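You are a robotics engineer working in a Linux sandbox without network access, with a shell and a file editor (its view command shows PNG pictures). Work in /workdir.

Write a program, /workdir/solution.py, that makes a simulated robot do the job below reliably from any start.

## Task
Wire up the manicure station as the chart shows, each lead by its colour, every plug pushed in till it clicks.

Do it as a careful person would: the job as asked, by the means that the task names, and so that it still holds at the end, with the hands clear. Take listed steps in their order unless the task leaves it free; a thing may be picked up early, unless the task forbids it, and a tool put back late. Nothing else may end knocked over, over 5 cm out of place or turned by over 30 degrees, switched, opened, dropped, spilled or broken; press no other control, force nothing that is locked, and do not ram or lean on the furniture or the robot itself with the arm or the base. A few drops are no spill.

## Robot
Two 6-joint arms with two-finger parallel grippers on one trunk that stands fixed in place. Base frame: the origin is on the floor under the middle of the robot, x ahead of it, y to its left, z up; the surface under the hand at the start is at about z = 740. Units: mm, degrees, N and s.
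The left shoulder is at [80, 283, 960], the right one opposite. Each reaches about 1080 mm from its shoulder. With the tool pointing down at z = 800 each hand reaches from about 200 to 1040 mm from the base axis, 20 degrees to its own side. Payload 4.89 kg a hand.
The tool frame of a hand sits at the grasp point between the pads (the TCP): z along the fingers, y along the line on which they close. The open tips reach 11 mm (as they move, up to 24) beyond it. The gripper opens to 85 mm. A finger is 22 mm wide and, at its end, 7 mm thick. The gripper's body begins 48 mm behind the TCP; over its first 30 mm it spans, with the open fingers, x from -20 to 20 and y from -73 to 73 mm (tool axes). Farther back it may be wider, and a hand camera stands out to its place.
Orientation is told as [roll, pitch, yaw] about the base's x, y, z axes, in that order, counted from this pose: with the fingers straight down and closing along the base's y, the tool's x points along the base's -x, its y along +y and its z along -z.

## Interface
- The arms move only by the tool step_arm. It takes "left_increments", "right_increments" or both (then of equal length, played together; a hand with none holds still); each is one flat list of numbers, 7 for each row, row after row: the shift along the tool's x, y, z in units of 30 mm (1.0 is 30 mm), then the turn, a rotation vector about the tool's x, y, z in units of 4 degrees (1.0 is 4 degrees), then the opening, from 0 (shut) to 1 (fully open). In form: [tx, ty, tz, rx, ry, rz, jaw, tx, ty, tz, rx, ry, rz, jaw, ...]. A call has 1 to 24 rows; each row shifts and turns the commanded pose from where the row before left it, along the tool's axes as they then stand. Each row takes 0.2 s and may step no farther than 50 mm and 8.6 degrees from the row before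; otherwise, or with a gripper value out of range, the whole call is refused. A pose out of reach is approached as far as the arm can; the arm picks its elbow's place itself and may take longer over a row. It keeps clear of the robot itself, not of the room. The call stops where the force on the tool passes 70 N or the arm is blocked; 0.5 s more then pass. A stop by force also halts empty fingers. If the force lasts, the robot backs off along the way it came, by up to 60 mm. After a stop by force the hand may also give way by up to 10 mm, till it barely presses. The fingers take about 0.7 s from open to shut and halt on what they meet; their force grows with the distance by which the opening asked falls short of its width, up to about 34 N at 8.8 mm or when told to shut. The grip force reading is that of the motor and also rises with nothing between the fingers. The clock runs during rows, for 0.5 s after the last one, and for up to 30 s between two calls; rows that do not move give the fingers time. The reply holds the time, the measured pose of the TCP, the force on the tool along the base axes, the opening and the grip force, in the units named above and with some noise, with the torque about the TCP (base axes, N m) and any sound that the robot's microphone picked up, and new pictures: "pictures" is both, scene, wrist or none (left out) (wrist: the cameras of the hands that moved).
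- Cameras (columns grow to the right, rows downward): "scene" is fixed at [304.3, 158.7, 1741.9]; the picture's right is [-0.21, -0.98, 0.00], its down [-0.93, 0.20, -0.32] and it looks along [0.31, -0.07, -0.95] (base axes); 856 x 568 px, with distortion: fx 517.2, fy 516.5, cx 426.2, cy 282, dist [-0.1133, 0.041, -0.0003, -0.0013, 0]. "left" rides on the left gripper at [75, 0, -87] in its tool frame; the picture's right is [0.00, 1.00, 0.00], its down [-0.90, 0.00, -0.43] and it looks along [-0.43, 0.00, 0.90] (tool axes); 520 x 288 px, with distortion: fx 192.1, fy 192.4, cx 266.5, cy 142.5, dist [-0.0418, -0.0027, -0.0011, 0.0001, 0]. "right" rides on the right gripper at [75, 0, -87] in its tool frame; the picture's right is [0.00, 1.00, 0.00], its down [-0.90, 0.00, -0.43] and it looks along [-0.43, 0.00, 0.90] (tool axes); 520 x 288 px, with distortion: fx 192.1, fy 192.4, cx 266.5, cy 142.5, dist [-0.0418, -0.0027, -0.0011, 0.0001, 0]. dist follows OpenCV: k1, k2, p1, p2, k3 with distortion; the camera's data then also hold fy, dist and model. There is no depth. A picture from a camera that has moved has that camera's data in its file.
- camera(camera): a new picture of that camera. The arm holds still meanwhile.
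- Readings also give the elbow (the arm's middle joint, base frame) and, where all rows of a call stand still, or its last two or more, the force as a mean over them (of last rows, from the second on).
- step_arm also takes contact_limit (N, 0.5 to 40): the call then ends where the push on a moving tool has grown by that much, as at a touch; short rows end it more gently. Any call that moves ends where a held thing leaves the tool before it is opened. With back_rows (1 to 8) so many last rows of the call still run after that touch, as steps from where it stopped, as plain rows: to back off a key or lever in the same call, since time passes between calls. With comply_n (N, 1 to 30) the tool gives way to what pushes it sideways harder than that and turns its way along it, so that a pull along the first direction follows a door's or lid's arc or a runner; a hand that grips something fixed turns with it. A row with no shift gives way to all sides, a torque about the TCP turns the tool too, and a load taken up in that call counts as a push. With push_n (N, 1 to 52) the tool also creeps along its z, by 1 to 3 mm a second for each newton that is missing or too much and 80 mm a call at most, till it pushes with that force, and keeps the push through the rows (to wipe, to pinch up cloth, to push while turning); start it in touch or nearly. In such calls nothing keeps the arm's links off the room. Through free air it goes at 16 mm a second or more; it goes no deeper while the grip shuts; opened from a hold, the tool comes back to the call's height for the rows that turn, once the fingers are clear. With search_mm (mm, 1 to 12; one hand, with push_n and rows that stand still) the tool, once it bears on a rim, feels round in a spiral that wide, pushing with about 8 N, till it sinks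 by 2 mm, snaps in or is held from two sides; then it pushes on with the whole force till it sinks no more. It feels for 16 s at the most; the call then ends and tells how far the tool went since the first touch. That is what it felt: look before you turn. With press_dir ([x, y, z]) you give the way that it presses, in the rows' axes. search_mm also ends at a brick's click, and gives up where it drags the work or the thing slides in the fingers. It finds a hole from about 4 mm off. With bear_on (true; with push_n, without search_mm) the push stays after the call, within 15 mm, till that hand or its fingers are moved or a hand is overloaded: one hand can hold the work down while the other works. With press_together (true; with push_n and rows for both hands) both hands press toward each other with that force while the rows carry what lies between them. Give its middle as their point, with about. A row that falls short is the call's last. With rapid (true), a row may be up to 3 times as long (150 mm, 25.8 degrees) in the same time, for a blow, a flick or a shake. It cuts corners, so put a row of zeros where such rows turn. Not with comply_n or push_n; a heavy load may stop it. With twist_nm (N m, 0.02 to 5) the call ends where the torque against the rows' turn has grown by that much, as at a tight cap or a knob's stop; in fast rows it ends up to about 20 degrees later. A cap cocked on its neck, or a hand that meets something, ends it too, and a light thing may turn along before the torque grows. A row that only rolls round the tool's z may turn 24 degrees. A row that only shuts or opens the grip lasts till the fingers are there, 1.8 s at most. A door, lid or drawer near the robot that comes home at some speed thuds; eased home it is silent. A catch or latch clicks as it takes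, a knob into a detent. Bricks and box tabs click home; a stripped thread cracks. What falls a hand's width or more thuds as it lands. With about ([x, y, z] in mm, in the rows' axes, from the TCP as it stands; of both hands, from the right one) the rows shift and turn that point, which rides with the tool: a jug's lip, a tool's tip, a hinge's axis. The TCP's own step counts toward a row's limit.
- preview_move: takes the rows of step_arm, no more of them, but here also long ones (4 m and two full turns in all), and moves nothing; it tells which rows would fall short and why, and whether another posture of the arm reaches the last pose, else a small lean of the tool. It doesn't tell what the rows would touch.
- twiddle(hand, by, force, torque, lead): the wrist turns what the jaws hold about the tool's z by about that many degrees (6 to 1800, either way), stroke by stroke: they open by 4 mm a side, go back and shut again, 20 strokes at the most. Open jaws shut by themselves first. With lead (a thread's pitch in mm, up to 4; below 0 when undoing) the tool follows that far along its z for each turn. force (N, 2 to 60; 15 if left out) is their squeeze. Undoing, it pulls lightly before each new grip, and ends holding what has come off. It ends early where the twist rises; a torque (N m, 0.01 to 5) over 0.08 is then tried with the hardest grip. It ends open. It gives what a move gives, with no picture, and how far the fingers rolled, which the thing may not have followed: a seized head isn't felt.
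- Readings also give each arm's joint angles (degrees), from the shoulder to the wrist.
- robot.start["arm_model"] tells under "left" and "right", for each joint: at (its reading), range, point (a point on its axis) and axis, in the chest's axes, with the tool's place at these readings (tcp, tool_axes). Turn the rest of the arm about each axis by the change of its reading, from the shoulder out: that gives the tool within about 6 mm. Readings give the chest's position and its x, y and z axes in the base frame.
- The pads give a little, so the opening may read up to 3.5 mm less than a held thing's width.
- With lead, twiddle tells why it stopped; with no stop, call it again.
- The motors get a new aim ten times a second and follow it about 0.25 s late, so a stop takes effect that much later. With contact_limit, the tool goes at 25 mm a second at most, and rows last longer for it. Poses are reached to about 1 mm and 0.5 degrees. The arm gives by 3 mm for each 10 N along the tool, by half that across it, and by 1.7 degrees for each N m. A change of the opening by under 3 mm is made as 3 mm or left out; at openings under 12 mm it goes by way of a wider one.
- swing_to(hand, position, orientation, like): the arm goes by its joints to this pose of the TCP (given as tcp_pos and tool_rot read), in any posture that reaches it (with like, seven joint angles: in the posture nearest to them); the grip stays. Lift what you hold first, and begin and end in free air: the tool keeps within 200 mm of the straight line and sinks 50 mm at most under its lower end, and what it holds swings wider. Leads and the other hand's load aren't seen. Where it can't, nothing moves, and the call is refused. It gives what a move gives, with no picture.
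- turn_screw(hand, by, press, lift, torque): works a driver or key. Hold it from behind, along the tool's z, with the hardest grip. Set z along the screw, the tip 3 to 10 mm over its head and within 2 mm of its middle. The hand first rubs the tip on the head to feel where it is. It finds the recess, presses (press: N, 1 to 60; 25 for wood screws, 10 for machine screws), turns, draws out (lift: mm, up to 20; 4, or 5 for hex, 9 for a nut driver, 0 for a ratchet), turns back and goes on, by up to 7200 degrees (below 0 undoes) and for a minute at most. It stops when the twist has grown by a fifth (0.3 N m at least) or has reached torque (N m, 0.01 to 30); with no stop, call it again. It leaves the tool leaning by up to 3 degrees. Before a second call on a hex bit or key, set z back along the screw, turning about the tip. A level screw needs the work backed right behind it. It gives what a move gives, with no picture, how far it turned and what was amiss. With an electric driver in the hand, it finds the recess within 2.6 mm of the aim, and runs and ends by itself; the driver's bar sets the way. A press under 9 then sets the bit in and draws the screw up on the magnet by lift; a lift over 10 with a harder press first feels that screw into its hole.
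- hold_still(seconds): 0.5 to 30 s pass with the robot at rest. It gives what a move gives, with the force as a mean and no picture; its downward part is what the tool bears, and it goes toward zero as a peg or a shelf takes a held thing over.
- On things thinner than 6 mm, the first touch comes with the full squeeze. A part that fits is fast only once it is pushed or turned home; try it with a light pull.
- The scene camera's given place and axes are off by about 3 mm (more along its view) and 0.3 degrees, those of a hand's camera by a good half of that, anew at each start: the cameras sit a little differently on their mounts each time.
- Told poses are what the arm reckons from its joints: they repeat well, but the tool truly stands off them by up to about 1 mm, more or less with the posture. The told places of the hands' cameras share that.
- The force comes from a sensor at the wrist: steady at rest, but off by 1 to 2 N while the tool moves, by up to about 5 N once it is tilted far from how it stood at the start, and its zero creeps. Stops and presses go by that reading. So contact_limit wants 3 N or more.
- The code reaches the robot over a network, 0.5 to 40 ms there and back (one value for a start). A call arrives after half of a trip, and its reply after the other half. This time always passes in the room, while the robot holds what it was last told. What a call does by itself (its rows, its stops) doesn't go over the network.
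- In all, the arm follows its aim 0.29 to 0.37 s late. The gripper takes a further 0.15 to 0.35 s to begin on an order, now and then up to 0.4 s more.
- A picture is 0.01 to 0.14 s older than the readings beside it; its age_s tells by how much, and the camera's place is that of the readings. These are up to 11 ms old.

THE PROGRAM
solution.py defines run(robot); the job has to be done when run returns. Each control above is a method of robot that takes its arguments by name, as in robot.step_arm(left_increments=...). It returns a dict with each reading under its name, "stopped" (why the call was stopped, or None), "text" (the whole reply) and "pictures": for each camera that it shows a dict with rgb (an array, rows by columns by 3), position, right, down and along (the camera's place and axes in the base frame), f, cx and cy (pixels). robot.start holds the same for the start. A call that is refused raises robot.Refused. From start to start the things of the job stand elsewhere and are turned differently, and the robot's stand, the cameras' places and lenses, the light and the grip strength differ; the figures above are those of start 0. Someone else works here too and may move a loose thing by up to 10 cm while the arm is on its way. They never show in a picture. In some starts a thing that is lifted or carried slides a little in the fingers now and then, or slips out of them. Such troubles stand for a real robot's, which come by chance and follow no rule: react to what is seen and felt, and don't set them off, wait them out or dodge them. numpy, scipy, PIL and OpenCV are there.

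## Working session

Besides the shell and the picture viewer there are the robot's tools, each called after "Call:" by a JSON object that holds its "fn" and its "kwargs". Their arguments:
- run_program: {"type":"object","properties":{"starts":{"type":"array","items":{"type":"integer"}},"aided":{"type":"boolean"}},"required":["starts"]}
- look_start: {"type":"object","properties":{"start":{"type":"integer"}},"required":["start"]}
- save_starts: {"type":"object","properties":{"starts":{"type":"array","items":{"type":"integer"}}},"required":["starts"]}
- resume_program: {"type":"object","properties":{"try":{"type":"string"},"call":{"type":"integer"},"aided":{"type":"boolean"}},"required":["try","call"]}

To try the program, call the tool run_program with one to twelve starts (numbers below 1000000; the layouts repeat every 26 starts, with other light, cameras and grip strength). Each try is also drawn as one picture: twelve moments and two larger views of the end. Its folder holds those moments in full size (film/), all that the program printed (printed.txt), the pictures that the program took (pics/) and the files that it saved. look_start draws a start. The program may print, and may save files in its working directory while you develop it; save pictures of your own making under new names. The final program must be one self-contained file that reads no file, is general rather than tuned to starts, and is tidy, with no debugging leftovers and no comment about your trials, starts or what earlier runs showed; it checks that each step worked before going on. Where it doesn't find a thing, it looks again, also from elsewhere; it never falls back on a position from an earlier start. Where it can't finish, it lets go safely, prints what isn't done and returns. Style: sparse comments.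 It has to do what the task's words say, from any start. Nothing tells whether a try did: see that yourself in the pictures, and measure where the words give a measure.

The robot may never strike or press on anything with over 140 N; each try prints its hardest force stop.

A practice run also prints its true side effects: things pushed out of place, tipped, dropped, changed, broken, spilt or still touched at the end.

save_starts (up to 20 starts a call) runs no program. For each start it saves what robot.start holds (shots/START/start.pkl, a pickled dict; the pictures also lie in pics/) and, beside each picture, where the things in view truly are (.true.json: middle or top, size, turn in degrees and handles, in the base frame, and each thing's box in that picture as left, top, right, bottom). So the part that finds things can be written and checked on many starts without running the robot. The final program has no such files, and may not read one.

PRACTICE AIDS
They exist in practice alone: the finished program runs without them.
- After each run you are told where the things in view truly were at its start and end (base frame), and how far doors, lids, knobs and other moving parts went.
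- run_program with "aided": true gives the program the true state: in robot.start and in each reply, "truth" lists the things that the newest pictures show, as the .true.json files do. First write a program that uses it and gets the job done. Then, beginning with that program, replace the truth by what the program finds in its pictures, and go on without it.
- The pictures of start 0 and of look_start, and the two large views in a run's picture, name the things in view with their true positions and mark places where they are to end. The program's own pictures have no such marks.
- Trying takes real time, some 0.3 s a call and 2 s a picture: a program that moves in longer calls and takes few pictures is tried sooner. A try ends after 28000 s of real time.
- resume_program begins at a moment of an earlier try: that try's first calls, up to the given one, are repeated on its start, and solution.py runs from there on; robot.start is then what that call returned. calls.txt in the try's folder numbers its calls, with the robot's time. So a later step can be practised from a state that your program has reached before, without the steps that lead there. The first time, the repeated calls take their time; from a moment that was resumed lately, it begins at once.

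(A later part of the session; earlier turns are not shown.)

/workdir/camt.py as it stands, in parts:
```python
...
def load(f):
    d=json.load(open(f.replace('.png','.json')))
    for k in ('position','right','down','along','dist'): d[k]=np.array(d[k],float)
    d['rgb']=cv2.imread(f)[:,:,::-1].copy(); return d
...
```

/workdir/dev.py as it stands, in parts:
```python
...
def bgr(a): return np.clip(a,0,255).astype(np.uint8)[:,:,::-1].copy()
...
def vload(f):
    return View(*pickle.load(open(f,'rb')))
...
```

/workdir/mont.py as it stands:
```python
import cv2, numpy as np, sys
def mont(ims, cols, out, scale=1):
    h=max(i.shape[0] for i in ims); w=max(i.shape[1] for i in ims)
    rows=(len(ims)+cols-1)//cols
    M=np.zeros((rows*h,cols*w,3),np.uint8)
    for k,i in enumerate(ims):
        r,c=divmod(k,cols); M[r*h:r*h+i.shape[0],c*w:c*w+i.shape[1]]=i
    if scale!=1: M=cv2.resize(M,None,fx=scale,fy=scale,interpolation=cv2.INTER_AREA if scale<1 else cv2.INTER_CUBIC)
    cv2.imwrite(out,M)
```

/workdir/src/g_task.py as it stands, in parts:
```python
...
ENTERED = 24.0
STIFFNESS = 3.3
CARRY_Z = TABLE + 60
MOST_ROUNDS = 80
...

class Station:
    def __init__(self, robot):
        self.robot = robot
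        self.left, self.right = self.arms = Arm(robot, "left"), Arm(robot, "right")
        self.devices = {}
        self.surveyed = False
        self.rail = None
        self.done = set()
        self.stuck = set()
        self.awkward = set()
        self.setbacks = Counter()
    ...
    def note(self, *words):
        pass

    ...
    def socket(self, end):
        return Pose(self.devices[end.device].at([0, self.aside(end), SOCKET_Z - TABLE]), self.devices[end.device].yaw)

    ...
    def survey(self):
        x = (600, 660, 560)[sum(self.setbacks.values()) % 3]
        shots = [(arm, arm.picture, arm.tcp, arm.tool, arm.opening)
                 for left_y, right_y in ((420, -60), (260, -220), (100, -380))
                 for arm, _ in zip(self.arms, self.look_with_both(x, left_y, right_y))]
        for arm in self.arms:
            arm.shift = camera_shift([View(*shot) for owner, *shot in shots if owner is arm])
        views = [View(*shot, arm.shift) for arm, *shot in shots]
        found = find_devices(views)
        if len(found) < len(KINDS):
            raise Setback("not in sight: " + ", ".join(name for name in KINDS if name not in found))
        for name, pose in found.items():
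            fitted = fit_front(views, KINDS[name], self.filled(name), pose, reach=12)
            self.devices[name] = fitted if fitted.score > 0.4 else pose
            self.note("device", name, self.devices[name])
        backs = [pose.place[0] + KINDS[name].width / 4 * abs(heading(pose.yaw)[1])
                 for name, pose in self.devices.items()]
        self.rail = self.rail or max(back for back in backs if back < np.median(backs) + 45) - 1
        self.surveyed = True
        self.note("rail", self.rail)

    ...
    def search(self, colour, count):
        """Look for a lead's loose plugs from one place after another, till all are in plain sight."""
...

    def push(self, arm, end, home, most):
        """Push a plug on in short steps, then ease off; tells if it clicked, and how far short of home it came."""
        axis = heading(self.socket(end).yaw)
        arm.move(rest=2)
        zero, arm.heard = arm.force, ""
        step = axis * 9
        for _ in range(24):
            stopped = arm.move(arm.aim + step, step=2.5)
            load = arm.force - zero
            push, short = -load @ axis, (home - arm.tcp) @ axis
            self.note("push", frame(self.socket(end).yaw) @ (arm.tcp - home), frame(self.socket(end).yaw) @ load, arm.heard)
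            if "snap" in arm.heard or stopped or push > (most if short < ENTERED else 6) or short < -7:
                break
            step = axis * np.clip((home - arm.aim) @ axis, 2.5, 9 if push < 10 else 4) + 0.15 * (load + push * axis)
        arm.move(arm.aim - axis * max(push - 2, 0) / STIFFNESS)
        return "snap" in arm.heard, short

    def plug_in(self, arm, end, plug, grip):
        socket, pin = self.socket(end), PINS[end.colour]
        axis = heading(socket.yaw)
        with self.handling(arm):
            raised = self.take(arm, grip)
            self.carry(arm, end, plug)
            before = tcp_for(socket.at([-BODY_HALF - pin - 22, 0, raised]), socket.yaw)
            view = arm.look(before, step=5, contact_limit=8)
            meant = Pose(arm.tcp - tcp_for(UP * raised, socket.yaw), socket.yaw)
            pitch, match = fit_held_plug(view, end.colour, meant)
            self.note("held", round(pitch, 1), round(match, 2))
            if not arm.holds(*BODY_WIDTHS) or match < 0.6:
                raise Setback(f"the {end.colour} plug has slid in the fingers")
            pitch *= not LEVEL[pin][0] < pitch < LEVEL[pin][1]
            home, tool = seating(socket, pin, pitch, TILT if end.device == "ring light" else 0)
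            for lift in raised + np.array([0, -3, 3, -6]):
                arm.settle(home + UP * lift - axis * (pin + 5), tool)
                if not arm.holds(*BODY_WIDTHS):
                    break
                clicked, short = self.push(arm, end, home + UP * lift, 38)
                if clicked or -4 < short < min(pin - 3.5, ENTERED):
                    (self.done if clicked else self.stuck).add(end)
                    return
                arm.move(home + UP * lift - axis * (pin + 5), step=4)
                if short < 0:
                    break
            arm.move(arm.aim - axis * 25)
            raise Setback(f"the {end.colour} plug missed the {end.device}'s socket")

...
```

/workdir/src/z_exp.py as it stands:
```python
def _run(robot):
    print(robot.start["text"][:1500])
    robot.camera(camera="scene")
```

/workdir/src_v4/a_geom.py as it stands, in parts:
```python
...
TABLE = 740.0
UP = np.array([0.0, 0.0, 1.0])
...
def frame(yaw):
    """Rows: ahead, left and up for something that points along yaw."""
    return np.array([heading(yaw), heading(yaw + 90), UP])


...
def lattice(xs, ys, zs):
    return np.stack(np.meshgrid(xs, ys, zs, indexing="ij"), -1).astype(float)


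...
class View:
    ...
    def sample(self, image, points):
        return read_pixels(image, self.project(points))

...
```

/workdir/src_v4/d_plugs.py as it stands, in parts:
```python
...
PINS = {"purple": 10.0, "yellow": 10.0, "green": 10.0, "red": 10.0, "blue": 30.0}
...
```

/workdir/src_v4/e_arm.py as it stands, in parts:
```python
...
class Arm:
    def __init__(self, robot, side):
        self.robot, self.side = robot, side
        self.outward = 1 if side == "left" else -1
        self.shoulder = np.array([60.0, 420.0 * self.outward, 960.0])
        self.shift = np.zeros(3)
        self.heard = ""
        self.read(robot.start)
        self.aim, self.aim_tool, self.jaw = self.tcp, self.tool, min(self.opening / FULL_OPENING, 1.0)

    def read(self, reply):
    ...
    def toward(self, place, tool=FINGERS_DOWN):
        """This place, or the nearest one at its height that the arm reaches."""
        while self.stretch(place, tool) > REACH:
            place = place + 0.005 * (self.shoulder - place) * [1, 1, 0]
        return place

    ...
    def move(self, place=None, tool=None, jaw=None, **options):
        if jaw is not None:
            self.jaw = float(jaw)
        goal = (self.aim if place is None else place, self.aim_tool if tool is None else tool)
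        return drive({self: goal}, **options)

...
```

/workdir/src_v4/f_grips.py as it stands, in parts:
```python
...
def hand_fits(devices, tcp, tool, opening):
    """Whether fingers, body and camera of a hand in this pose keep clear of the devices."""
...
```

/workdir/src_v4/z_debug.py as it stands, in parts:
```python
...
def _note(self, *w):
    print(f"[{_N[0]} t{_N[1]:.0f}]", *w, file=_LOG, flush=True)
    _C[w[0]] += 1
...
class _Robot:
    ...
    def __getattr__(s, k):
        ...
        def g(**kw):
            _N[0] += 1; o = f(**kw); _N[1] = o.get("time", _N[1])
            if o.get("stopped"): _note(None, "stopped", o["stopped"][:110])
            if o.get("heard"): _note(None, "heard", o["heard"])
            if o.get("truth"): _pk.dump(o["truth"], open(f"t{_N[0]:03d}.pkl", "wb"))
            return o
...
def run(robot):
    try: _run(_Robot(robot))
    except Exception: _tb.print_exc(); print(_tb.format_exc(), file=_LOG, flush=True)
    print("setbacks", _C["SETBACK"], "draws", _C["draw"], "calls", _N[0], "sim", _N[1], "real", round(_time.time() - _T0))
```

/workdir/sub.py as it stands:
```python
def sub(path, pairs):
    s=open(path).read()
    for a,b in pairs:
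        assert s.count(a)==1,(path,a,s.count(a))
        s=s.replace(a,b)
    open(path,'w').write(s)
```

View /workdir/runs/043_start175/film.png

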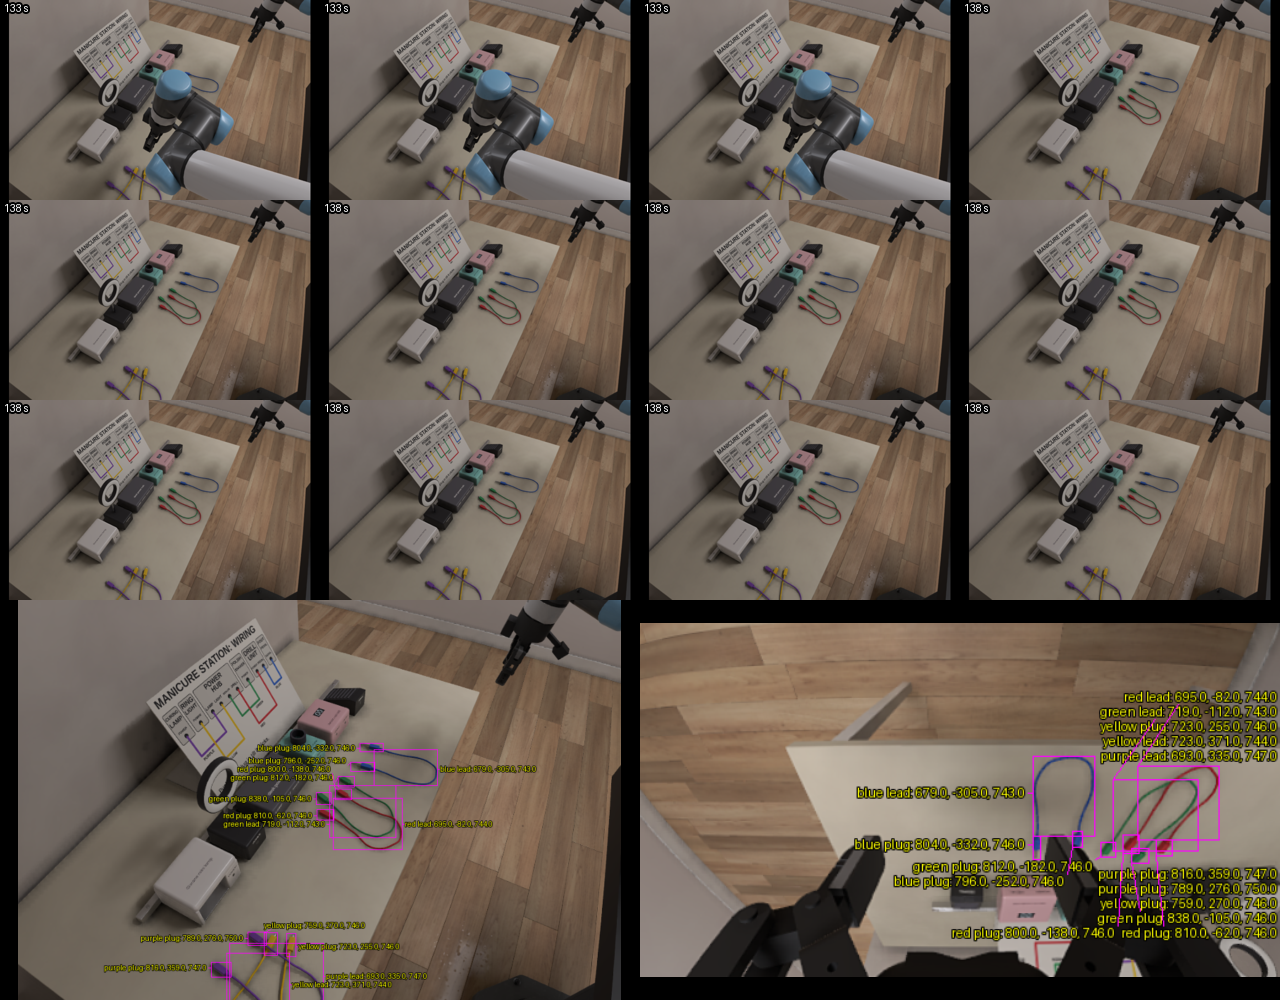

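View /workdir/v/a.png

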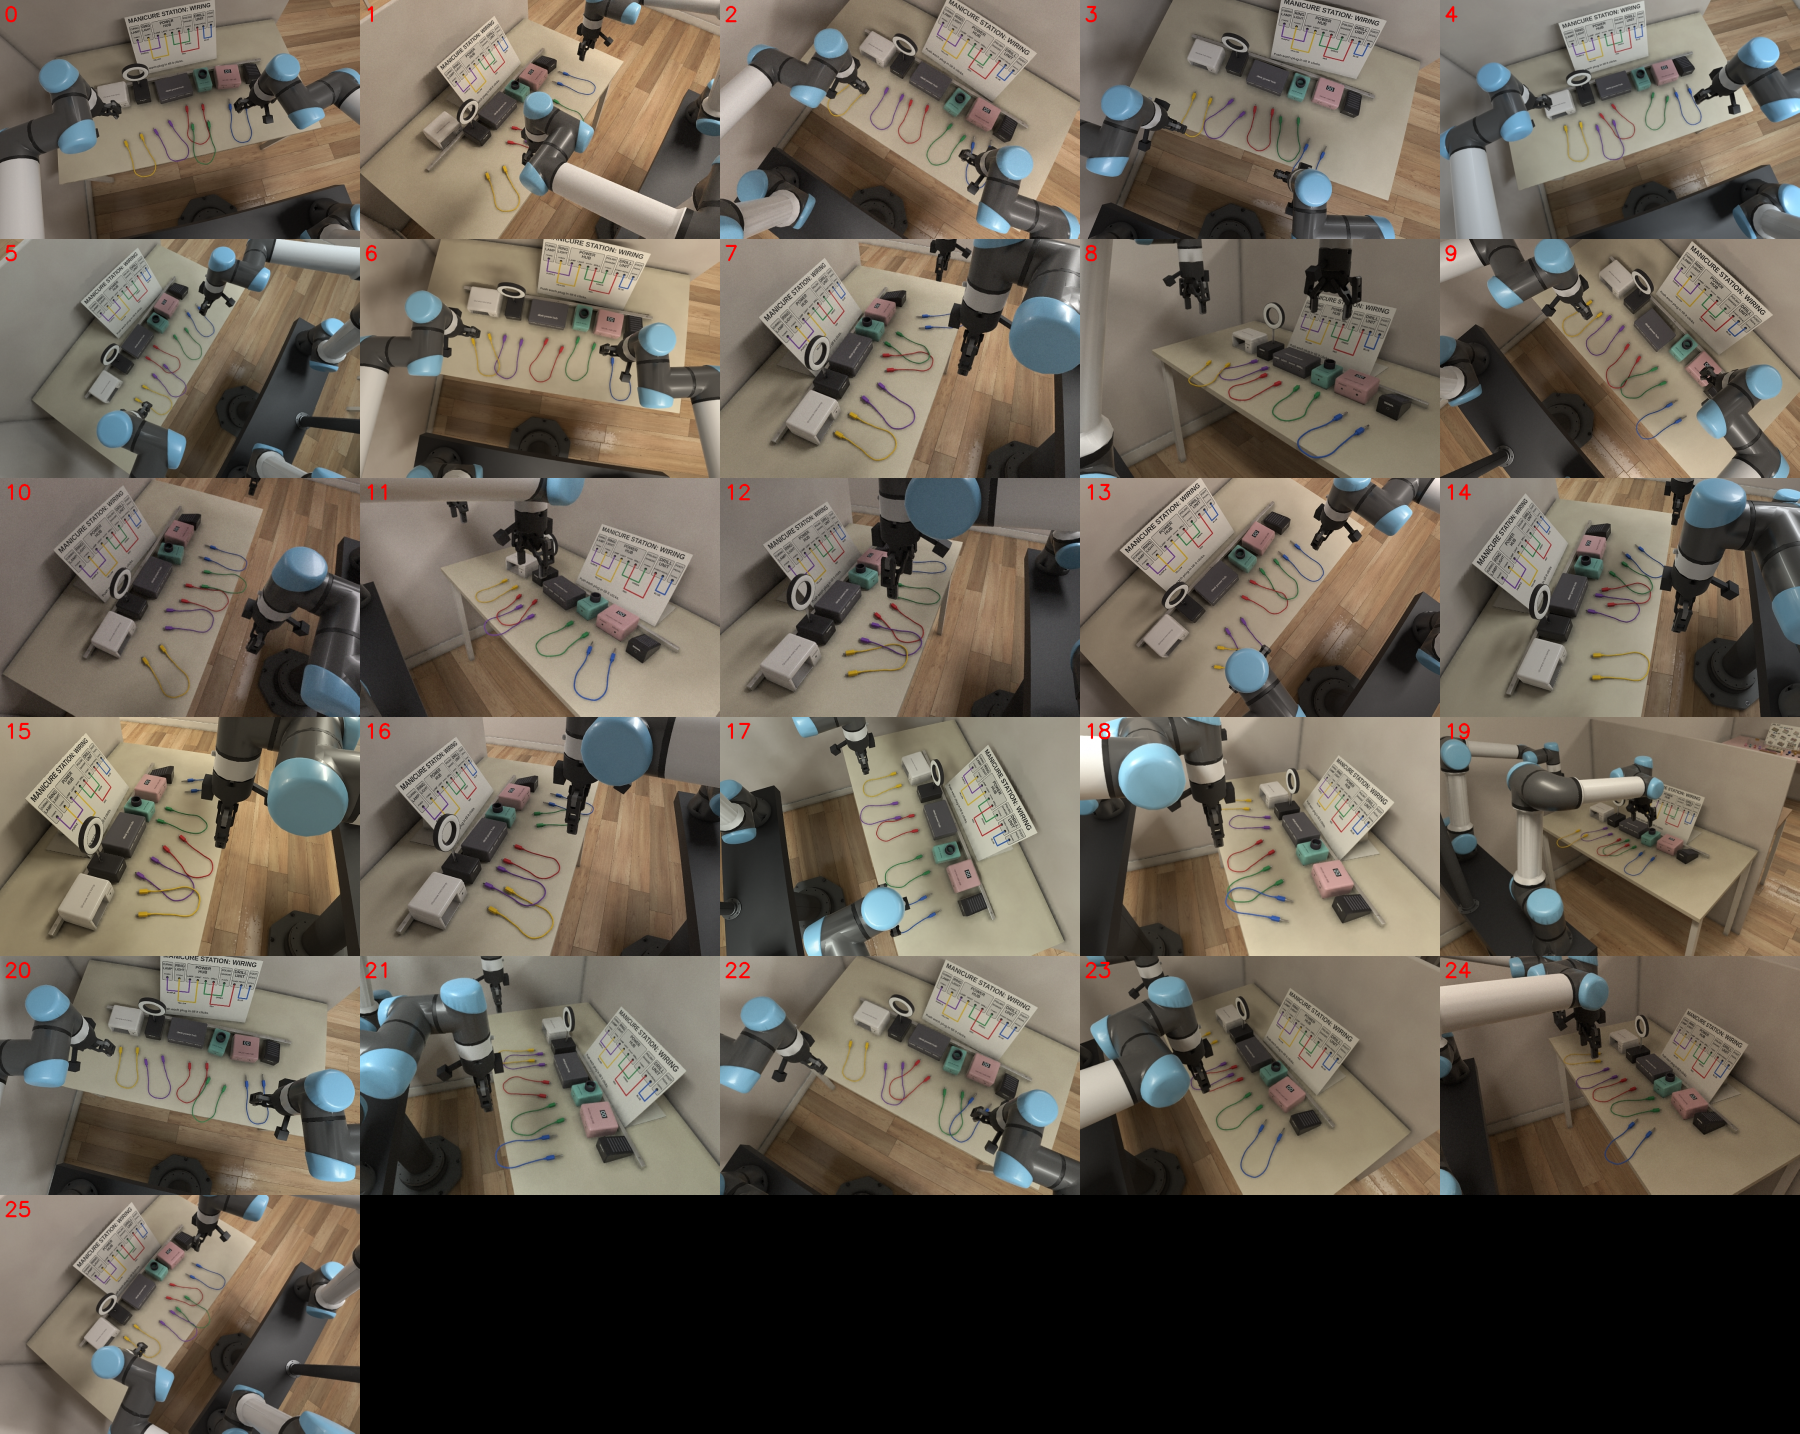

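```bash
cd /workdir; grep -l "blocked" runs/*/log.txt | tr '\n' ' '; grep -h "blocked" runs/*/log.txt | cut -d']' -f2 | sed 's/row [0-9]*//' | sort | uniq -c; grep -l "arms were stopped\|was stopped" runs/*/printed.txt; cat dev.py; python3 - <<'EOF'
import pickle,json,glob,numpy as np
S=pickle.load(open('shots/0/start.pkl','rb'))
print(S['arm_model']['left'])
for s in range(26):
    T=[t for f in glob.glob(f'shots/{s}/pics/*.true.json') for t in (lambda j: j if isinstance(j,list) else j.get('things',j))(json.load(open(f)))]
    h=[t['centre'] for t in T if t['name']=='power hub']; St=pickle.load(open(f'shots/{s}/start.pkl','rb'))
    print(s,h[:1],St['left_tcp_pos'],St['left_tool_rot'])
EOF
```

```text
runs/011_start1/printed.txt
runs/011_start7/printed.txt
runs/034_start175/printed.txt
import sys,glob,json,pickle,re,os
import numpy as np, cv2
from mont import mont
def build(): return '\n\n'.join(open(f).read() for f in sorted(glob.glob('/workdir/src/[a-y]_*.py')))
exec(compile(build(),'built','exec'))
from camt import load
def run007(s,cal=True):
    d=f'/workdir/runs/007_start{s}'; fs=[f for f in sorted(glob.glob(d+'/pics/*.png')) if not os.path.basename(f).startswith('000')]
    ls=[l for l in open(d+'/printed.txt') if l.startswith(' t ')]; out={'left':[],'right':[]}
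    for f,l in zip(fs,ls):
        p=np.array(re.search(r' p \[(.*?)\]',l)[1].split(),float); r=eval(re.search(r'rot (\[.*?\])',l)[1]); w=float(re.search(r' w (\S+)',l)[1])
        out['left' if 'left' in f else 'right'].append((load(f),p,orientation(*r),w))
    V={}
    for h in out:
        sh=camera_shift([View(*a) for a in out[h][:3]]) if cal else np.zeros(3)
        V[h]=[View(*a,sh) for a in out[h]]
    return V
S007=[1,2,4,5,6,7,8,9,10,11,12]
def bgr(a): return np.clip(a,0,255).astype(np.uint8)[:,:,::-1].copy()
def truth(s):
    T={}
    for k in (s%26,s%26+26):
        for c in ['scene','left','right']:
            f=f'/workdir/shots/{k}/pics/000_{c}.true.json'
            if os.path.exists(f):
                for t in json.load(open(f))['things']: T[(t['name'],tuple(t['centre']))]=t
    return [t for t in T.values() if 'lead' not in t['name']]
def vload(f):
    return View(*pickle.load(open(f,'rb')))
def vshow(fs,cols=3,scale=1,out='/workdir/v/a.png',crop=None):
    ims=[]
    for f in fs:
        i=bgr(pickle.load(open(f,'rb'))[0]['rgb'])[::-1,::-1].copy()
        if crop: i=i[crop[0]:crop[1],crop[2]:crop[3]].copy()
        cv2.putText(i,re.sub(r'.*runs/|start|.pkl','',f),(3,i.shape[0]-6),0,.4,(255,255,255)); ims.append(i)
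    mont(ims,cols,out,scale)
np.set_printoptions(precision=1, suppress=True)
Pose.__repr__ = lambda p: f"<{p.place[0]:.1f},{p.place[1]:.1f} {p.yaw:.1f} s{p.score:.2f}>"
def tplugs(d,n):
    out=[]
    for t in pickle.load(open(f'{d}/t{n:03d}.pkl','rb')):
        if 'plug' in t['name']:
            c=t['name'].split()[0]; p=Pose(np.array(t['centre'],float),wrap(t['yaw']+90),t['tilt'])
            if c=='blue': p.place=p.at([-10,0,0])
            out.append((c,p))
    return out
def closes(pattern):
    for d in sorted(glob.glob(pattern)):
        for l in open(d+'/log.txt'):
            m=re.match(r'\[(\d+) t\d+\] close (\w+)',l)
            if m:
                f=glob.glob(f'{d}/v{int(m[1]):03d}_*.pkl')
                if f and os.path.exists(f'{d}/t{int(m[1]):03d}.pkl'): yield d,int(m[1]),m[2],f[0]
def overviews(pattern):
    for d in sorted(glob.glob(pattern)):
        for f in sorted(glob.glob(d+'/v*_left.pkl')):
            n=int(re.search(r'v(\d+)_',f)[1]); g=f.replace('left','right')
            if n>3 and os.path.exists(g) and os.path.exists(f'{d}/t{n:03d}.pkl'): yield d,n,[f,g]
{'at': [-8.42, 2.65, 0.0, 97.11, 99.76, 90.01, -8.43], 'range': [[-170.0, 170.0], [-95.0, 112.0], [0.0, 0.0], [2.0, 164.0], [-66.0, 273.0], [-170.0, 170.0], [-175.0, 175.0]], 'point': [[60.0, 420.0, 0.0], [80.2, 283.5, 0.0], [80.2, 283.5, 0.0], [80.5, 416.0, 424.5], [462.7, 472.5, 358.0], [481.2, 346.9, 358.0], [580.1, 361.5, 258.0]], 'axis': [[0.0, 0.0, -1.0], [-0.1464, 0.9892, 0.0], [0.0, 0.0, 0.0], [-0.1464, 0.9892, 0.0], [0.1464, -0.9892, 0.0], [0.9892, 0.1464, -0.0002], [0.0002, -0.0001, 1.0]], 'slides': [False, False, False, False, False, False, False], 'tcp': [580.1, 361.6, 116.0], 'tool_axes': [[-1.0, 0.0002, 0.0002], [0.0002, 1.0, 0.0001], [-0.0002, 0.0001, -1.0]]}
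0 [] [580.3, 361.6, 1076.0] [0.0, 0.0, 0.0]
1 [] [533.2, 288.2, 1034.9] [0.0, 0.1, 0.0]
2 [] [541.6, 342.2, 1010.2] [0.0, 0.0, 0.0]
3 [] [570.6, 307.9, 1054.8] [0.1, 0.0, 0.0]
4 [] [678.2, 377.0, 1042.1] [0.0, 0.0, -0.1]
5 [] [603.0, 392.9, 1085.7] [0.0, 0.0, -0.1]
6 [] [597.7, 364.4, 1030.8] [0.0, 0.0, -0.1]
7 [] [522.9, 202.6, 1103.0] [0.0, 0.0, 0.0]
8 [] [540.0, 149.7, 1026.2] [0.0, 0.0, 0.0]
9 [] [532.8, 174.5, 1076.1] [0.1, 0.0, 0.1]
10 [] [502.8, 248.1, 1051.7] [0.0, 0.0, 0.0]
11 [] [509.5, 234.3, 1100.2] [0.0, 0.0, 0.0]
12 [] [528.0, 293.0, 1093.7] [0.0, 0.0, 0.0]
13 [] [536.8, 161.4, 1059.8] [0.0, 0.0, 0.0]
14 [] [510.3, 352.7, 1098.5] [0.0, 0.0, -0.1]
15 [] [589.0, 221.2, 1094.0] [0.0, 0.0, 0.0]
16 [] [538.2, 156.6, 1088.9] [0.0, 0.0, 0.0]
17 [] [619.8, 345.2, 1047.7] [0.0, 0.0, 0.0]
18 [] [588.5, 234.7, 1048.7] [0.0, 0.0, -0.1]
19 [] [600.5, 227.9, 1028.8] [0.0, 0.0, 0.0]
20 [] [597.9, 391.5, 1099.7] [0.0, 0.0, 0.0]
21 [] [608.3, 104.0, 1036.6] [0.0, 0.0, 0.0]
22 [] [547.7, 340.3, 1079.6] [0.0, -0.1, 0.0]
23 [] [530.8, 180.5, 1062.7] [0.0, 0.0, 0.0]
24 [] [549.8, 225.4, 1038.2] [0.0, 0.0, 0.0]
25 [] [536.0, 396.8, 1031.9] [0.0, 0.0, 0.0]
```

```bash
cd /workdir; cat > wall.py <<'EOF'
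from dev import *
seen={}
for d in sorted(glob.glob('runs/0[1-3]*_start*')):
    if not os.path.exists(d+'/v001_left.pkl') or int(d[5:8])<12 or 28<=int(d[5:8])<=29: continue
    L=open(d+'/log.txt').read(); m=re.search(r'device power hub <([\d.]+),(-?[\d.]+)',L)
    if m: seen[int(d.split('start')[1])%26]=(d,float(m[1]),float(m[2]))
ims=[]
for s,(d,hx,hy) in sorted(seen.items()):
    v=vload(d+'/v001_left.pkl')
    if abs(v.tcp[1]-420)>5: continue
    ys=np.arange(900,300,-2.); xs=np.arange(hx+100,hx-330,-2.)
    P=lattice(xs,hy+ys,TABLE)[:,:,0]
    im=bgr(v.sample(v.rgb,P)*v.sample(v.clear,P)[...,None])
    t=v.sample(v.tint,P)[...,1]; c=v.sample(v.clear,P)
    rows=(xs<hx-80)&(xs>hx-250)
    g=np.abs(np.gradient(ndimage.gaussian_filter1d(v.sample(v.rgb,P)[rows].mean(0),1,axis=0),axis=0)).sum(1)
    k=np.argmax(g*((ys>480)&(ys<850)))
    print(s,round(hx),round(hy),'edge rel',ys[k],'abs',round(ys[k]+hy))
    for y in (500,600,700,800): cv2.line(im,((900-y)//2,0),((900-y)//2,12),(0,0,255))
    cv2.putText(im,str(s),(3,30),0,.7,(0,0,255),2); ims.append(im)
mont(ims,6,'v/a.png',1)
EOF
python3 wall.py
```

```text
0 735 81 edge rel 616.0 abs 697
1 851 90 edge rel 610.0 abs 700
2 751 140 edge rel 608.0 abs 748
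3 875 88 edge rel 610.0 abs 698
4 751 39 edge rel 608.0 abs 647
5 849 89 edge rel 608.0 abs 697
6 740 88 edge rel 620.0 abs 708
7 901 40 edge rel 610.0 abs 650
8 836 -14 edge rel 614.0 abs 600
9 710 -15 edge rel 612.0 abs 597
10 881 33 edge rel 616.0 abs 649
11 774 -12 edge rel 608.0 abs 596
12 799 91 edge rel 604.0 abs 695
13 838 -10 edge rel 608.0 abs 598
14 850 140 edge rel 610.0 abs 750
15 902 39 edge rel 608.0 abs 647
16 836 -11 edge rel 610.0 abs 599
17 845 137 edge rel 614.0 abs 751
18 850 39 edge rel 608.0 abs 647
19 900 -60 edge rel 608.0 abs 548
20 801 139 edge rel 610.0 abs 749
21 825 -68 edge rel 618.0 abs 550
22 902 90 edge rel 612.0 abs 702
23 781 37 edge rel 612.0 abs 649
24 899 88 edge rel 608.0 abs 696
25 745 134 edge rel 620.0 abs 754
```

View /workdir/v/a.png

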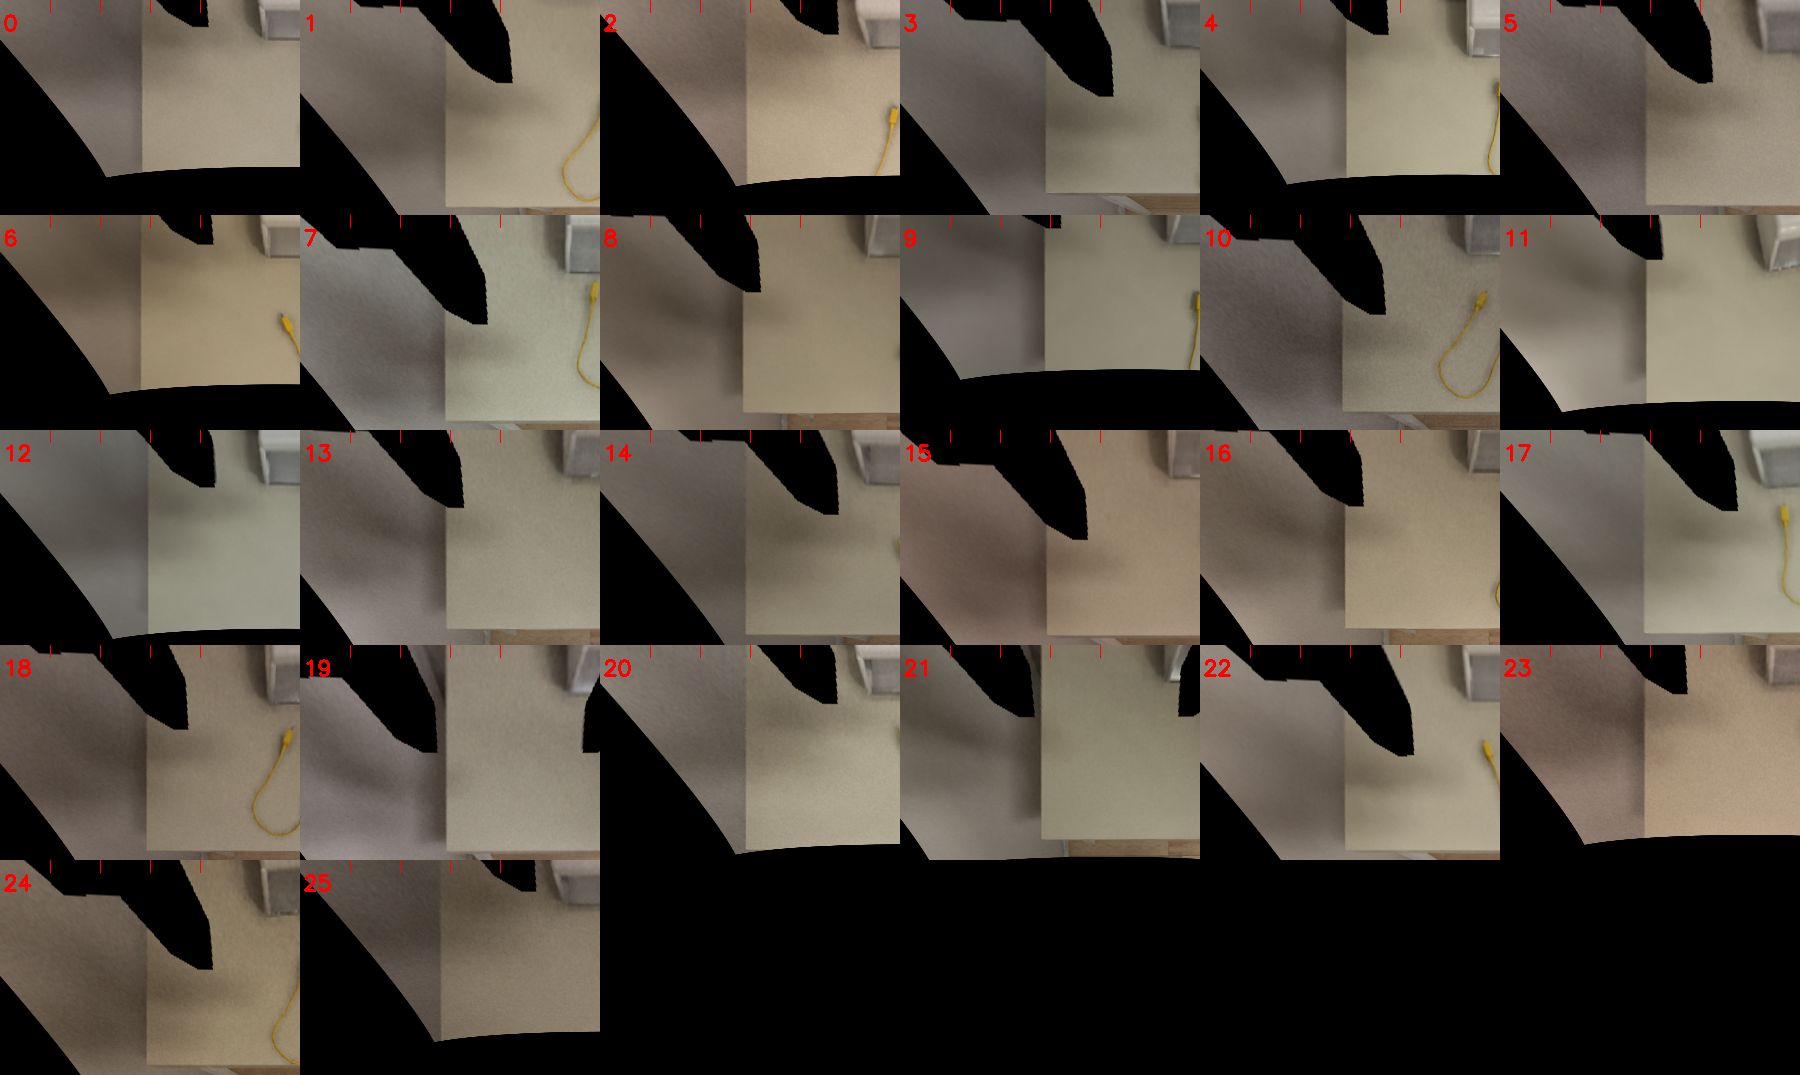

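```bash
cd /workdir; sed -n 37,230p src/f_grips.py; cat sub.py
```

```text
def hand_fits(devices, tcp, tool, opening):
    """Whether fingers, body and camera of a hand in this pose keep clear of the devices."""
    half = opening / 2
    parts = np.vstack([corners((-11, 11), np.outer((-1, 1), (half, half + 8)).ravel(), SHUT_REACH),
                       corners((-12, 12), (-half - 16, 0, half + 16), (12, -12)),
                       corners((-20, 20), (-half - 45, 0, half + 45), (-30, -60)),
                       corners((-45, 0, 45), (-45, 0, 45), (-80, -130, -180, -230)),
                       corners((55, 100), (-25, 0, 25), (-65, -110))])
    for name, pose in devices.items():
        kind = KINDS[name]
        ahead, aside, up = pose.local(tcp + parts @ tool.T).T
        inside = (ahead > -3) & (np.abs(aside) < kind.width / 2 + 3) & (up < kind.height + 3)
        if name == "ring light":
            inside |= (ahead > -5) & (np.abs(aside) < 70) & (up > 110) & (up < 255)
        if name == "polish shaker":
            inside |= (ahead > 20) & (np.abs(aside) < 30) & (up < 88)
        if (inside & (ahead < DEPTH + 3)).any():
            return False
    return True


@dataclass
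class Grip:
    tcp: np.ndarray
    yaw: float
    tilt: float
    opening: float
    widths: tuple

    @property
    def tool(self):
        return tool_for(self.yaw, self.tilt)

    def fits(self, devices):
        return all(hand_fits(devices, self.tcp + UP * height, self.tool, self.opening) for height in (0, 30, 60))


class Clutter:
    """How far the other cables keep from each spot round a plug. Those that hang on a device are "fixed"."""
    SPAN = np.arange(-260, 261, 2.0)

    def __init__(self, view, colour, plug, seated, front, steps):
        self.plug, self.pin, self.front = plug, PINS[colour], front
        self.trace = trace_cable(view, colour, plug, steps)
        own = np.zeros(view.grey.shape, np.uint8)
        cv2.fillConvexPoly(own, cv2.convexHull(view.project(plug.at(BODY * 1.15)).round().astype(np.int32)), 1)
        line = view.project([plug.place] + [pose.place for pose in self.trace]).round().astype(np.int32)
        scale = view.focal[0] / np.linalg.norm(plug.place - view.position)
        cv2.polylines(own, [line], False, 1, max(1, round(7 * scale)))
        own = ndimage.binary_dilation(own, iterations=2)
        plane = lattice(plug.place[0] + self.SPAN, plug.place[1] + self.SPAN, TABLE)[:, :, 0]
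        taken = np.array([view.sample(view.clear, plane) < 0.5] * 2)
        # A cable sags from its socket to the table, so near the devices it may be at any height.
        ceiling = np.interp(front - plane[..., 0], (80, 170), (31, 15))
        for other, image in view.leads.items():
            fixed = other in seated
            parts, _ = ndimage.label((image * view.clear > 0.33) & ~(own & (other == colour)))
            cables = ((np.bincount(parts.ravel()) > 8)[parts] & (parts > 0)).astype(np.float32)
            for height in range(2, 31 if fixed else 7, 2):
                taken[:1 + fixed] |= (view.sample(cables, plane + UP * height) > 0.4) & (height < ceiling)
        self.distances = [(2 * ndimage.distance_transform_edt(~cells)).astype(np.float32) for cells in taken]

    def room(self, points, fixed=False):
        cells = (np.asarray(points)[..., :2] - self.plug.place[:2] - self.SPAN[0]) / 2
        return read_pixels(self.distances[fixed], cells[..., ::-1])

    def lifts_clear(self):
        """Whether the plug can be lifted without taking another cable up with it."""
        along = self.plug.at(corners(np.arange(-45, BODY_HALF + self.pin + 2, 2), 0, 0))
        return self.room(along, fixed=True).min() > 5 and self.room(along[14:]).min() > 2

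    def body_grip(self, devices):
        for opening in (30, 21) if abs(self.plug.yaw) < MOST_YAW else ():
            grip = Grip(tcp_for(self.plug.place, self.plug.yaw), self.plug.yaw, TILT, opening, BODY_WIDTHS)
            under = self.plug.at(corners(np.arange(-17, 11, 2), np.linspace(-1, 1, 21) * (opening / 2 + 7), 0))
            if self.room(under).min() > 1.5 and self.room(under, fixed=True).min() > 3 and grip.fits(devices):
                return grip
        return None

    def cable_grips(self, devices):
        """Each with the cable's pose there, its length up to the middle of the plug, and a cost."""
        for i, pose in enumerate(self.trace[1:], 1):
            yaw = pose.yaw if abs(pose.yaw) < 95 else wrap(pose.yaw + 180)
            # A loop that juts out over the table's edge droops.
            tips = TABLE + np.interp(self.front - pose.place[0] - TABLE_DEPTH, (0, 1, 30, 70), (0.6, -4, -6, -15))
            grip = Grip(np.array([*pose.place[:2], tips + SHUT_REACH]), yaw, 0, 15, CABLE_WIDTHS)
            under = pose.at(corners(np.arange(-12, 13, 3), np.arange(-15, 16, 3), 0))
            margin = self.room(under, fixed=True).min()
            if pose.score > 0.3 and margin > 3 and pose.place[0] < self.front - 10 and grip.fits(devices):
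                yield grip, pose, BODY_HALF + 16 + 6 * i, 3 * max(10 - margin, 0) + 70 * (self.room(under).min() < 1.5)

    def landing_cost(self, body, axis):
        """How awkward it would be to take the plug if its body lay here and pointed along this axis."""
        def lack(room, offsets, fixed=False):
            return np.maximum(room - np.min([self.room(body + offset * axis, fixed) for offset in offsets], 0), 0)

        turned = np.degrees(np.arccos(np.clip(axis[:, 0], -1, 1)))
        before = self.front - body[:, 0]
        moved = np.linalg.norm((body - self.plug.place)[:, :2], axis=1)
        return (5 * lack(34, (-14, -2, 10)) + 3 * lack(14, (BODY_HALF + self.pin,))
                + 4 * lack(16, (-30, -42, -54), fixed=True)
                + 0.3 * turned + 2 * np.maximum(turned - 70, 0) + 3 * np.maximum(25 - moved, 0)
                + 4 * np.maximum(40 + self.pin + 0.6 * turned - before, 0) + 4 * np.maximum(before - 255, 0))


def plan_draw(clutter, body_grip, devices, anchor, shunned):
    """Where to take a lead and where to let it go, so that its plug slides to a bare place."""
    ways = np.array([heading(yaw) for yaw in range(0, 360, 12)])
    flat = np.array([1, 1, 0])
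    holds = list(clutter.cable_grips(devices)) + [(body_grip, clutter.plug, 0, 0)] * (body_grip is not None)
    plans = []
    for grip, pose, length, effort in holds:
        effort += 0.25 * length + 2 * max(length - 185, 0)
        effort += 60 * sum(np.linalg.norm(place - grip.tcp) < 15 for place in shunned)
        body, axis = clutter.plug.place * flat, np.tile(heading(pose.yaw), (len(ways), 1))
        free, snagged = np.ones(len(ways), bool), np.zeros(len(ways), bool)
        berth = min(20, clutter.room(pose.place[None], fixed=True)[0] - 1)
        for pull in range(6, 200, 6):
            hand = pose.place * flat + pull * ways
            distance = np.linalg.norm(body - hand, axis=1, keepdims=True) + 1e-6
            if length:
                axis = (body - hand) / distance
            body = hand + axis * np.minimum(distance, 0.97 * length)
            free &= (clutter.room(hand, fixed=True) > berth) & (distance[:, 0] > 0.7 * length)
            free &= (hand[:, 0] > clutter.front - TABLE_DEPTH + 35) & (hand[:, 0] < clutter.front - 45)
            if anchor is not None:
                free &= np.linalg.norm((hand - anchor) * flat, axis=1) < CABLE_LENGTH + 20 - length
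            snagged |= (clutter.room(body - BODY_HALF * axis, fixed=True) < 3) & (body[:, 0] < clutter.front - 110)
            costs = effort + 0.15 * pull + 50 * snagged + clutter.landing_cost(body, axis)
            turns = wrap(np.degrees(np.arctan2(axis[:, 1], axis[:, 0])) - pose.yaw)
            plans += [(costs[k], grip, pull * ways[k], turns[k]) for k in np.flatnonzero(free)]
    for _, grip, shift, turn in sorted(plans, key=lambda plan: plan[0]):
        yaw = grip.yaw if grip is body_grip else np.clip(grip.yaw + turn, -95, 95)
        release = replace(grip, tcp=grip.tcp + shift, yaw=yaw)
        if release.fits(devices):
            return grip, release
    return None


def heap_grips(views, colour, plane):
    """Grips, each with a cost, wherever the pictures agree that a lead lies on the table; its plugs may be hidden."""
    seen = np.array([view.sample(view.clear, plane) > 0.9 for view in views])
    shown = {other: np.array([view.sample(view.leads[other] * view.clear, plane) > 0.4 for view in views])
             for other in LEAD_TINTS}
    own = (ndimage.maximum_filter(shown[colour], (1, 3, 3)) | ~seen).all(0) & (shown[colour].sum(0) > 1)
    foreign = np.any([cells for other, cells in shown.items() if other != colour], (0, 1))
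    cables = foreign | shown[colour].any(0)
    spots = plane[own][::3]
    if not len(spots):
        return

    def touched(cells, yaw, aheads, asides):
        points = spots[:, None] + corners(aheads, asides, 0) @ frame(yaw) - plane[0, 0]
        return read_pixels(cells.astype(np.float32), points[..., 1::-1] / 2).max(1) > 0.5

    along = np.arange(-12, 13, 2)
    for yaw in range(-90, 91, 15):
        through = touched(own, yaw, -9, (-2, 0, 2)) & touched(own, yaw, 9, (-2, 0, 2))
        for half in (10, 17, 24):
            free = through & ~touched(foreign, yaw, along, np.arange(-half, half + 1, 2))
            trodden = touched(cables, yaw, along, np.outer((-1, 1), half + np.arange(-2, 11, 2)).ravel())
            for spot, cost in zip(spots[free], half + 120 * trodden[free]):
                yield Grip(np.array([*spot[:2], TABLE + SHUT_REACH + 0.6]), yaw, 0, 2 * half, HEAP_WIDTHS), cost


def hanging_grip(grips, plugs, devices):
    """Of these grips, one about half a lead's length from the nearest plug."""
    choices = []
    for grip, cost in grips:
        distance = min((np.linalg.norm((plug.place - grip.tcp)[:2]) for plug in plugs), default=0)
        if distance > 100:
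            choices.append((cost + abs(distance - 170), grip))
    return next((grip for _, grip in sorted(choices, key=lambda choice: choice[0]) if grip.fits(devices)), None)


def plan_tug(grips, bare, edge, devices, anchor):
    """Take a lead far from a bare place and let it go just beyond, but push no part of it to the table's edge."""
    nearest = min((grip.tcp[0] for grip, _ in grips), default=0)
    plans = []
    for grip, cost in grips:
        way = (bare - grip.tcp) * [1, 1, 0]
        way *= 1 + 50 / (np.linalg.norm(way) + 1e-6)
        way[0] = max(way[0], edge + 40 - nearest)
        release = replace(grip, tcp=grip.tcp + way)
        if anchor is None or np.linalg.norm(release.tcp - anchor) < np.linalg.norm(grip.tcp - anchor) + 60:
            plans.append((cost - min(np.linalg.norm(way), 230), grip, release))
    return next(((grip, release) for _, grip, release in sorted(plans, key=lambda plan: plan[0])
                 if grip.fits(devices) and release.fits(devices)), None)


def lies_neatly(plugs):
    """Whether both plugs of a loose lead lie apart and point toward the devices."""
    return (len(plugs) == 2 and np.linalg.norm(plugs[0].place - plugs[1].place) > 30
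            and all(abs(plug.yaw) < 70 for plug in plugs))
def sub(path, pairs):
    s=open(path).read()
    for a,b in pairs:
        assert s.count(a)==1,(path,a,s.count(a))
        s=s.replace(a,b)
    open(path,'w').write(s)
```

```bash
cd /workdir; python3 - <<'EOF'
from sub import sub
sub('src/e_arm.py',[
("""        self.shift = np.zeros(3)
""","""        self.leftmost = np.inf
        self.shift = np.zeros(3)
"""),
('''        """This place, or the nearest one at its height that the arm reaches."""
''','''        """This place, or the nearest one at its height that the arm reaches and has room for."""
        place = np.minimum(place, [np.inf, self.leftmost, np.inf])
'''),
])
sub('src/f_grips.py',[
('''@dataclass
class Grip:''','''def leftmost(devices):
    """How far to the left a hand may go before its forearm comes near the wall beside the table."""
    return devices["power hub"].place[1] + 500


@dataclass
class Grip:'''),
("""        return all(hand_fits(devices, self.tcp + UP * height, self.tool, self.opening) for height in (0, 30, 60))
""","""        return self.tcp[1] < leftmost(devices) and all(
            hand_fits(devices, self.tcp + UP * height, self.tool, self.opening) for height in (0, 30, 60))
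"""),
])
s=open('src/g_task.py').read()
a=s.index("    def push(self, arm, end, home, most):"); b=s.index("    def plug_in(self")
s=s[:a]+'''    def push(self, arm, end, home, most):
        """Push a plug in, rocking it if it wedges; tells if it clicked, and how far short of home it came."""
        axes = frame(self.socket(end).yaw)
        axis = axes[0]
        arm.move(rest=2)
        zero, arm.heard = arm.force, ""

        def bear_on(step):
            for _ in range(24):
                stopped = arm.move(arm.aim + step, step=2.5)
                load = arm.force - zero
                push, short = -load @ axis, (home - arm.tcp) @ axis
                self.note("push", axes @ (arm.tcp - home), axes @ load, arm.heard)
                if "snap" in arm.heard or stopped or push > (most if short < ENTERED else 6) or short < -7:
                    break
                step = axis * np.clip((home - arm.aim) @ axis, 2.5, 9 if push < 10 else 4) + 0.15 * (load + push * axis)
            return short

        def ease_to(push):
            arm.move(arm.aim - axis * max((zero - arm.force) @ axis - push, 0) / STIFFNESS)

        short = bear_on(axis * 9)
        for aside, up in ROCKING:
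            if "snap" in arm.heard or not is_within(end, short):
                break
            self.note("rock", aside, up)
            ease_to(14)
            arm.move(home + [(arm.aim - home) @ axis, aside, up] @ axes, step=2)
            short = bear_on(axis * 3)
        ease_to(2)
        return "snap" in arm.heard, short

'''+s[b:]
open('src/g_task.py','w').write(s)
sub('src/g_task.py',[
("STIFFNESS = 3.3\n","""# Shifts to the left and upward that free a plug which has wedged in its socket
ROCKING = ((0, 0), (0, 3), (0, -3), (0, 6), (0, -6), (2.5, 0), (-2.5, 0))
STIFFNESS = 3.3
"""),
("""

class Station:""",'''

def is_within(end, short):
    """Whether a plug that has stopped so far short of home has its pin in the socket."""
    return -4 < short < min(PINS[end.colour] - 3.5, ENTERED)


class Station:'''),
("if clicked or -4 < short < min(pin - 3.5, ENTERED):","if clicked or is_within(end, short):"),
("""        self.surveyed = True
        self.note("rail\"""","""        self.left.leftmost = leftmost(self.devices)
        self.surveyed = True
        self.note("rail\""""),
])
sub('src/z_debug.py',[
("""            if o.get("heard"):""","""            for l in (o.get("text") or "").split("\\n"):
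                if "leant" in l or "lean" in l or "struck" in l or "touched" in l: _note(None, "LEANT", l)
            if o.get("heard"):"""),
("""print("setbacks", _C["SETBACK"],""","""print("leant", _C["LEANT"], "rocks", _C["rock"], "setbacks", _C["SETBACK"],"""),
])
EOF
cat > z_exp_aim.py <<'EOF'
# Practice only: spoil the aim of the first push, or leave a plug half in, to exercise the rocking.
_G = np.random.default_rng()
_seating = seating
def seating(socket, pin, pitch, least_tilt):
    home, tool = _seating(socket, pin, pitch, least_tilt)
    d = np.array([0, _G.uniform(-1.5, 1.5), _G.choice([-1, 1]) * _G.uniform(1.2, 2.8)])
    _note(None, "AIM", d)
    return home + d, tool
_push = Station.push
def _p(self, arm, end, home, most):
    global ROCKING
    if most < 50 and _G.random() < 0.3:
        keep, ROCKING = ROCKING, ()
        self.note("HALF")
        try: return _push(self, arm, end, home, 12)
        finally: ROCKING = keep
    return _push(self, arm, end, home, most)
Station.push = _p
EOF
cp z_exp_aim.py src/z_exp.py; ./mk.sh; python3 -c "import solution"; rm -f log.txt
```

```text
(no output)
```

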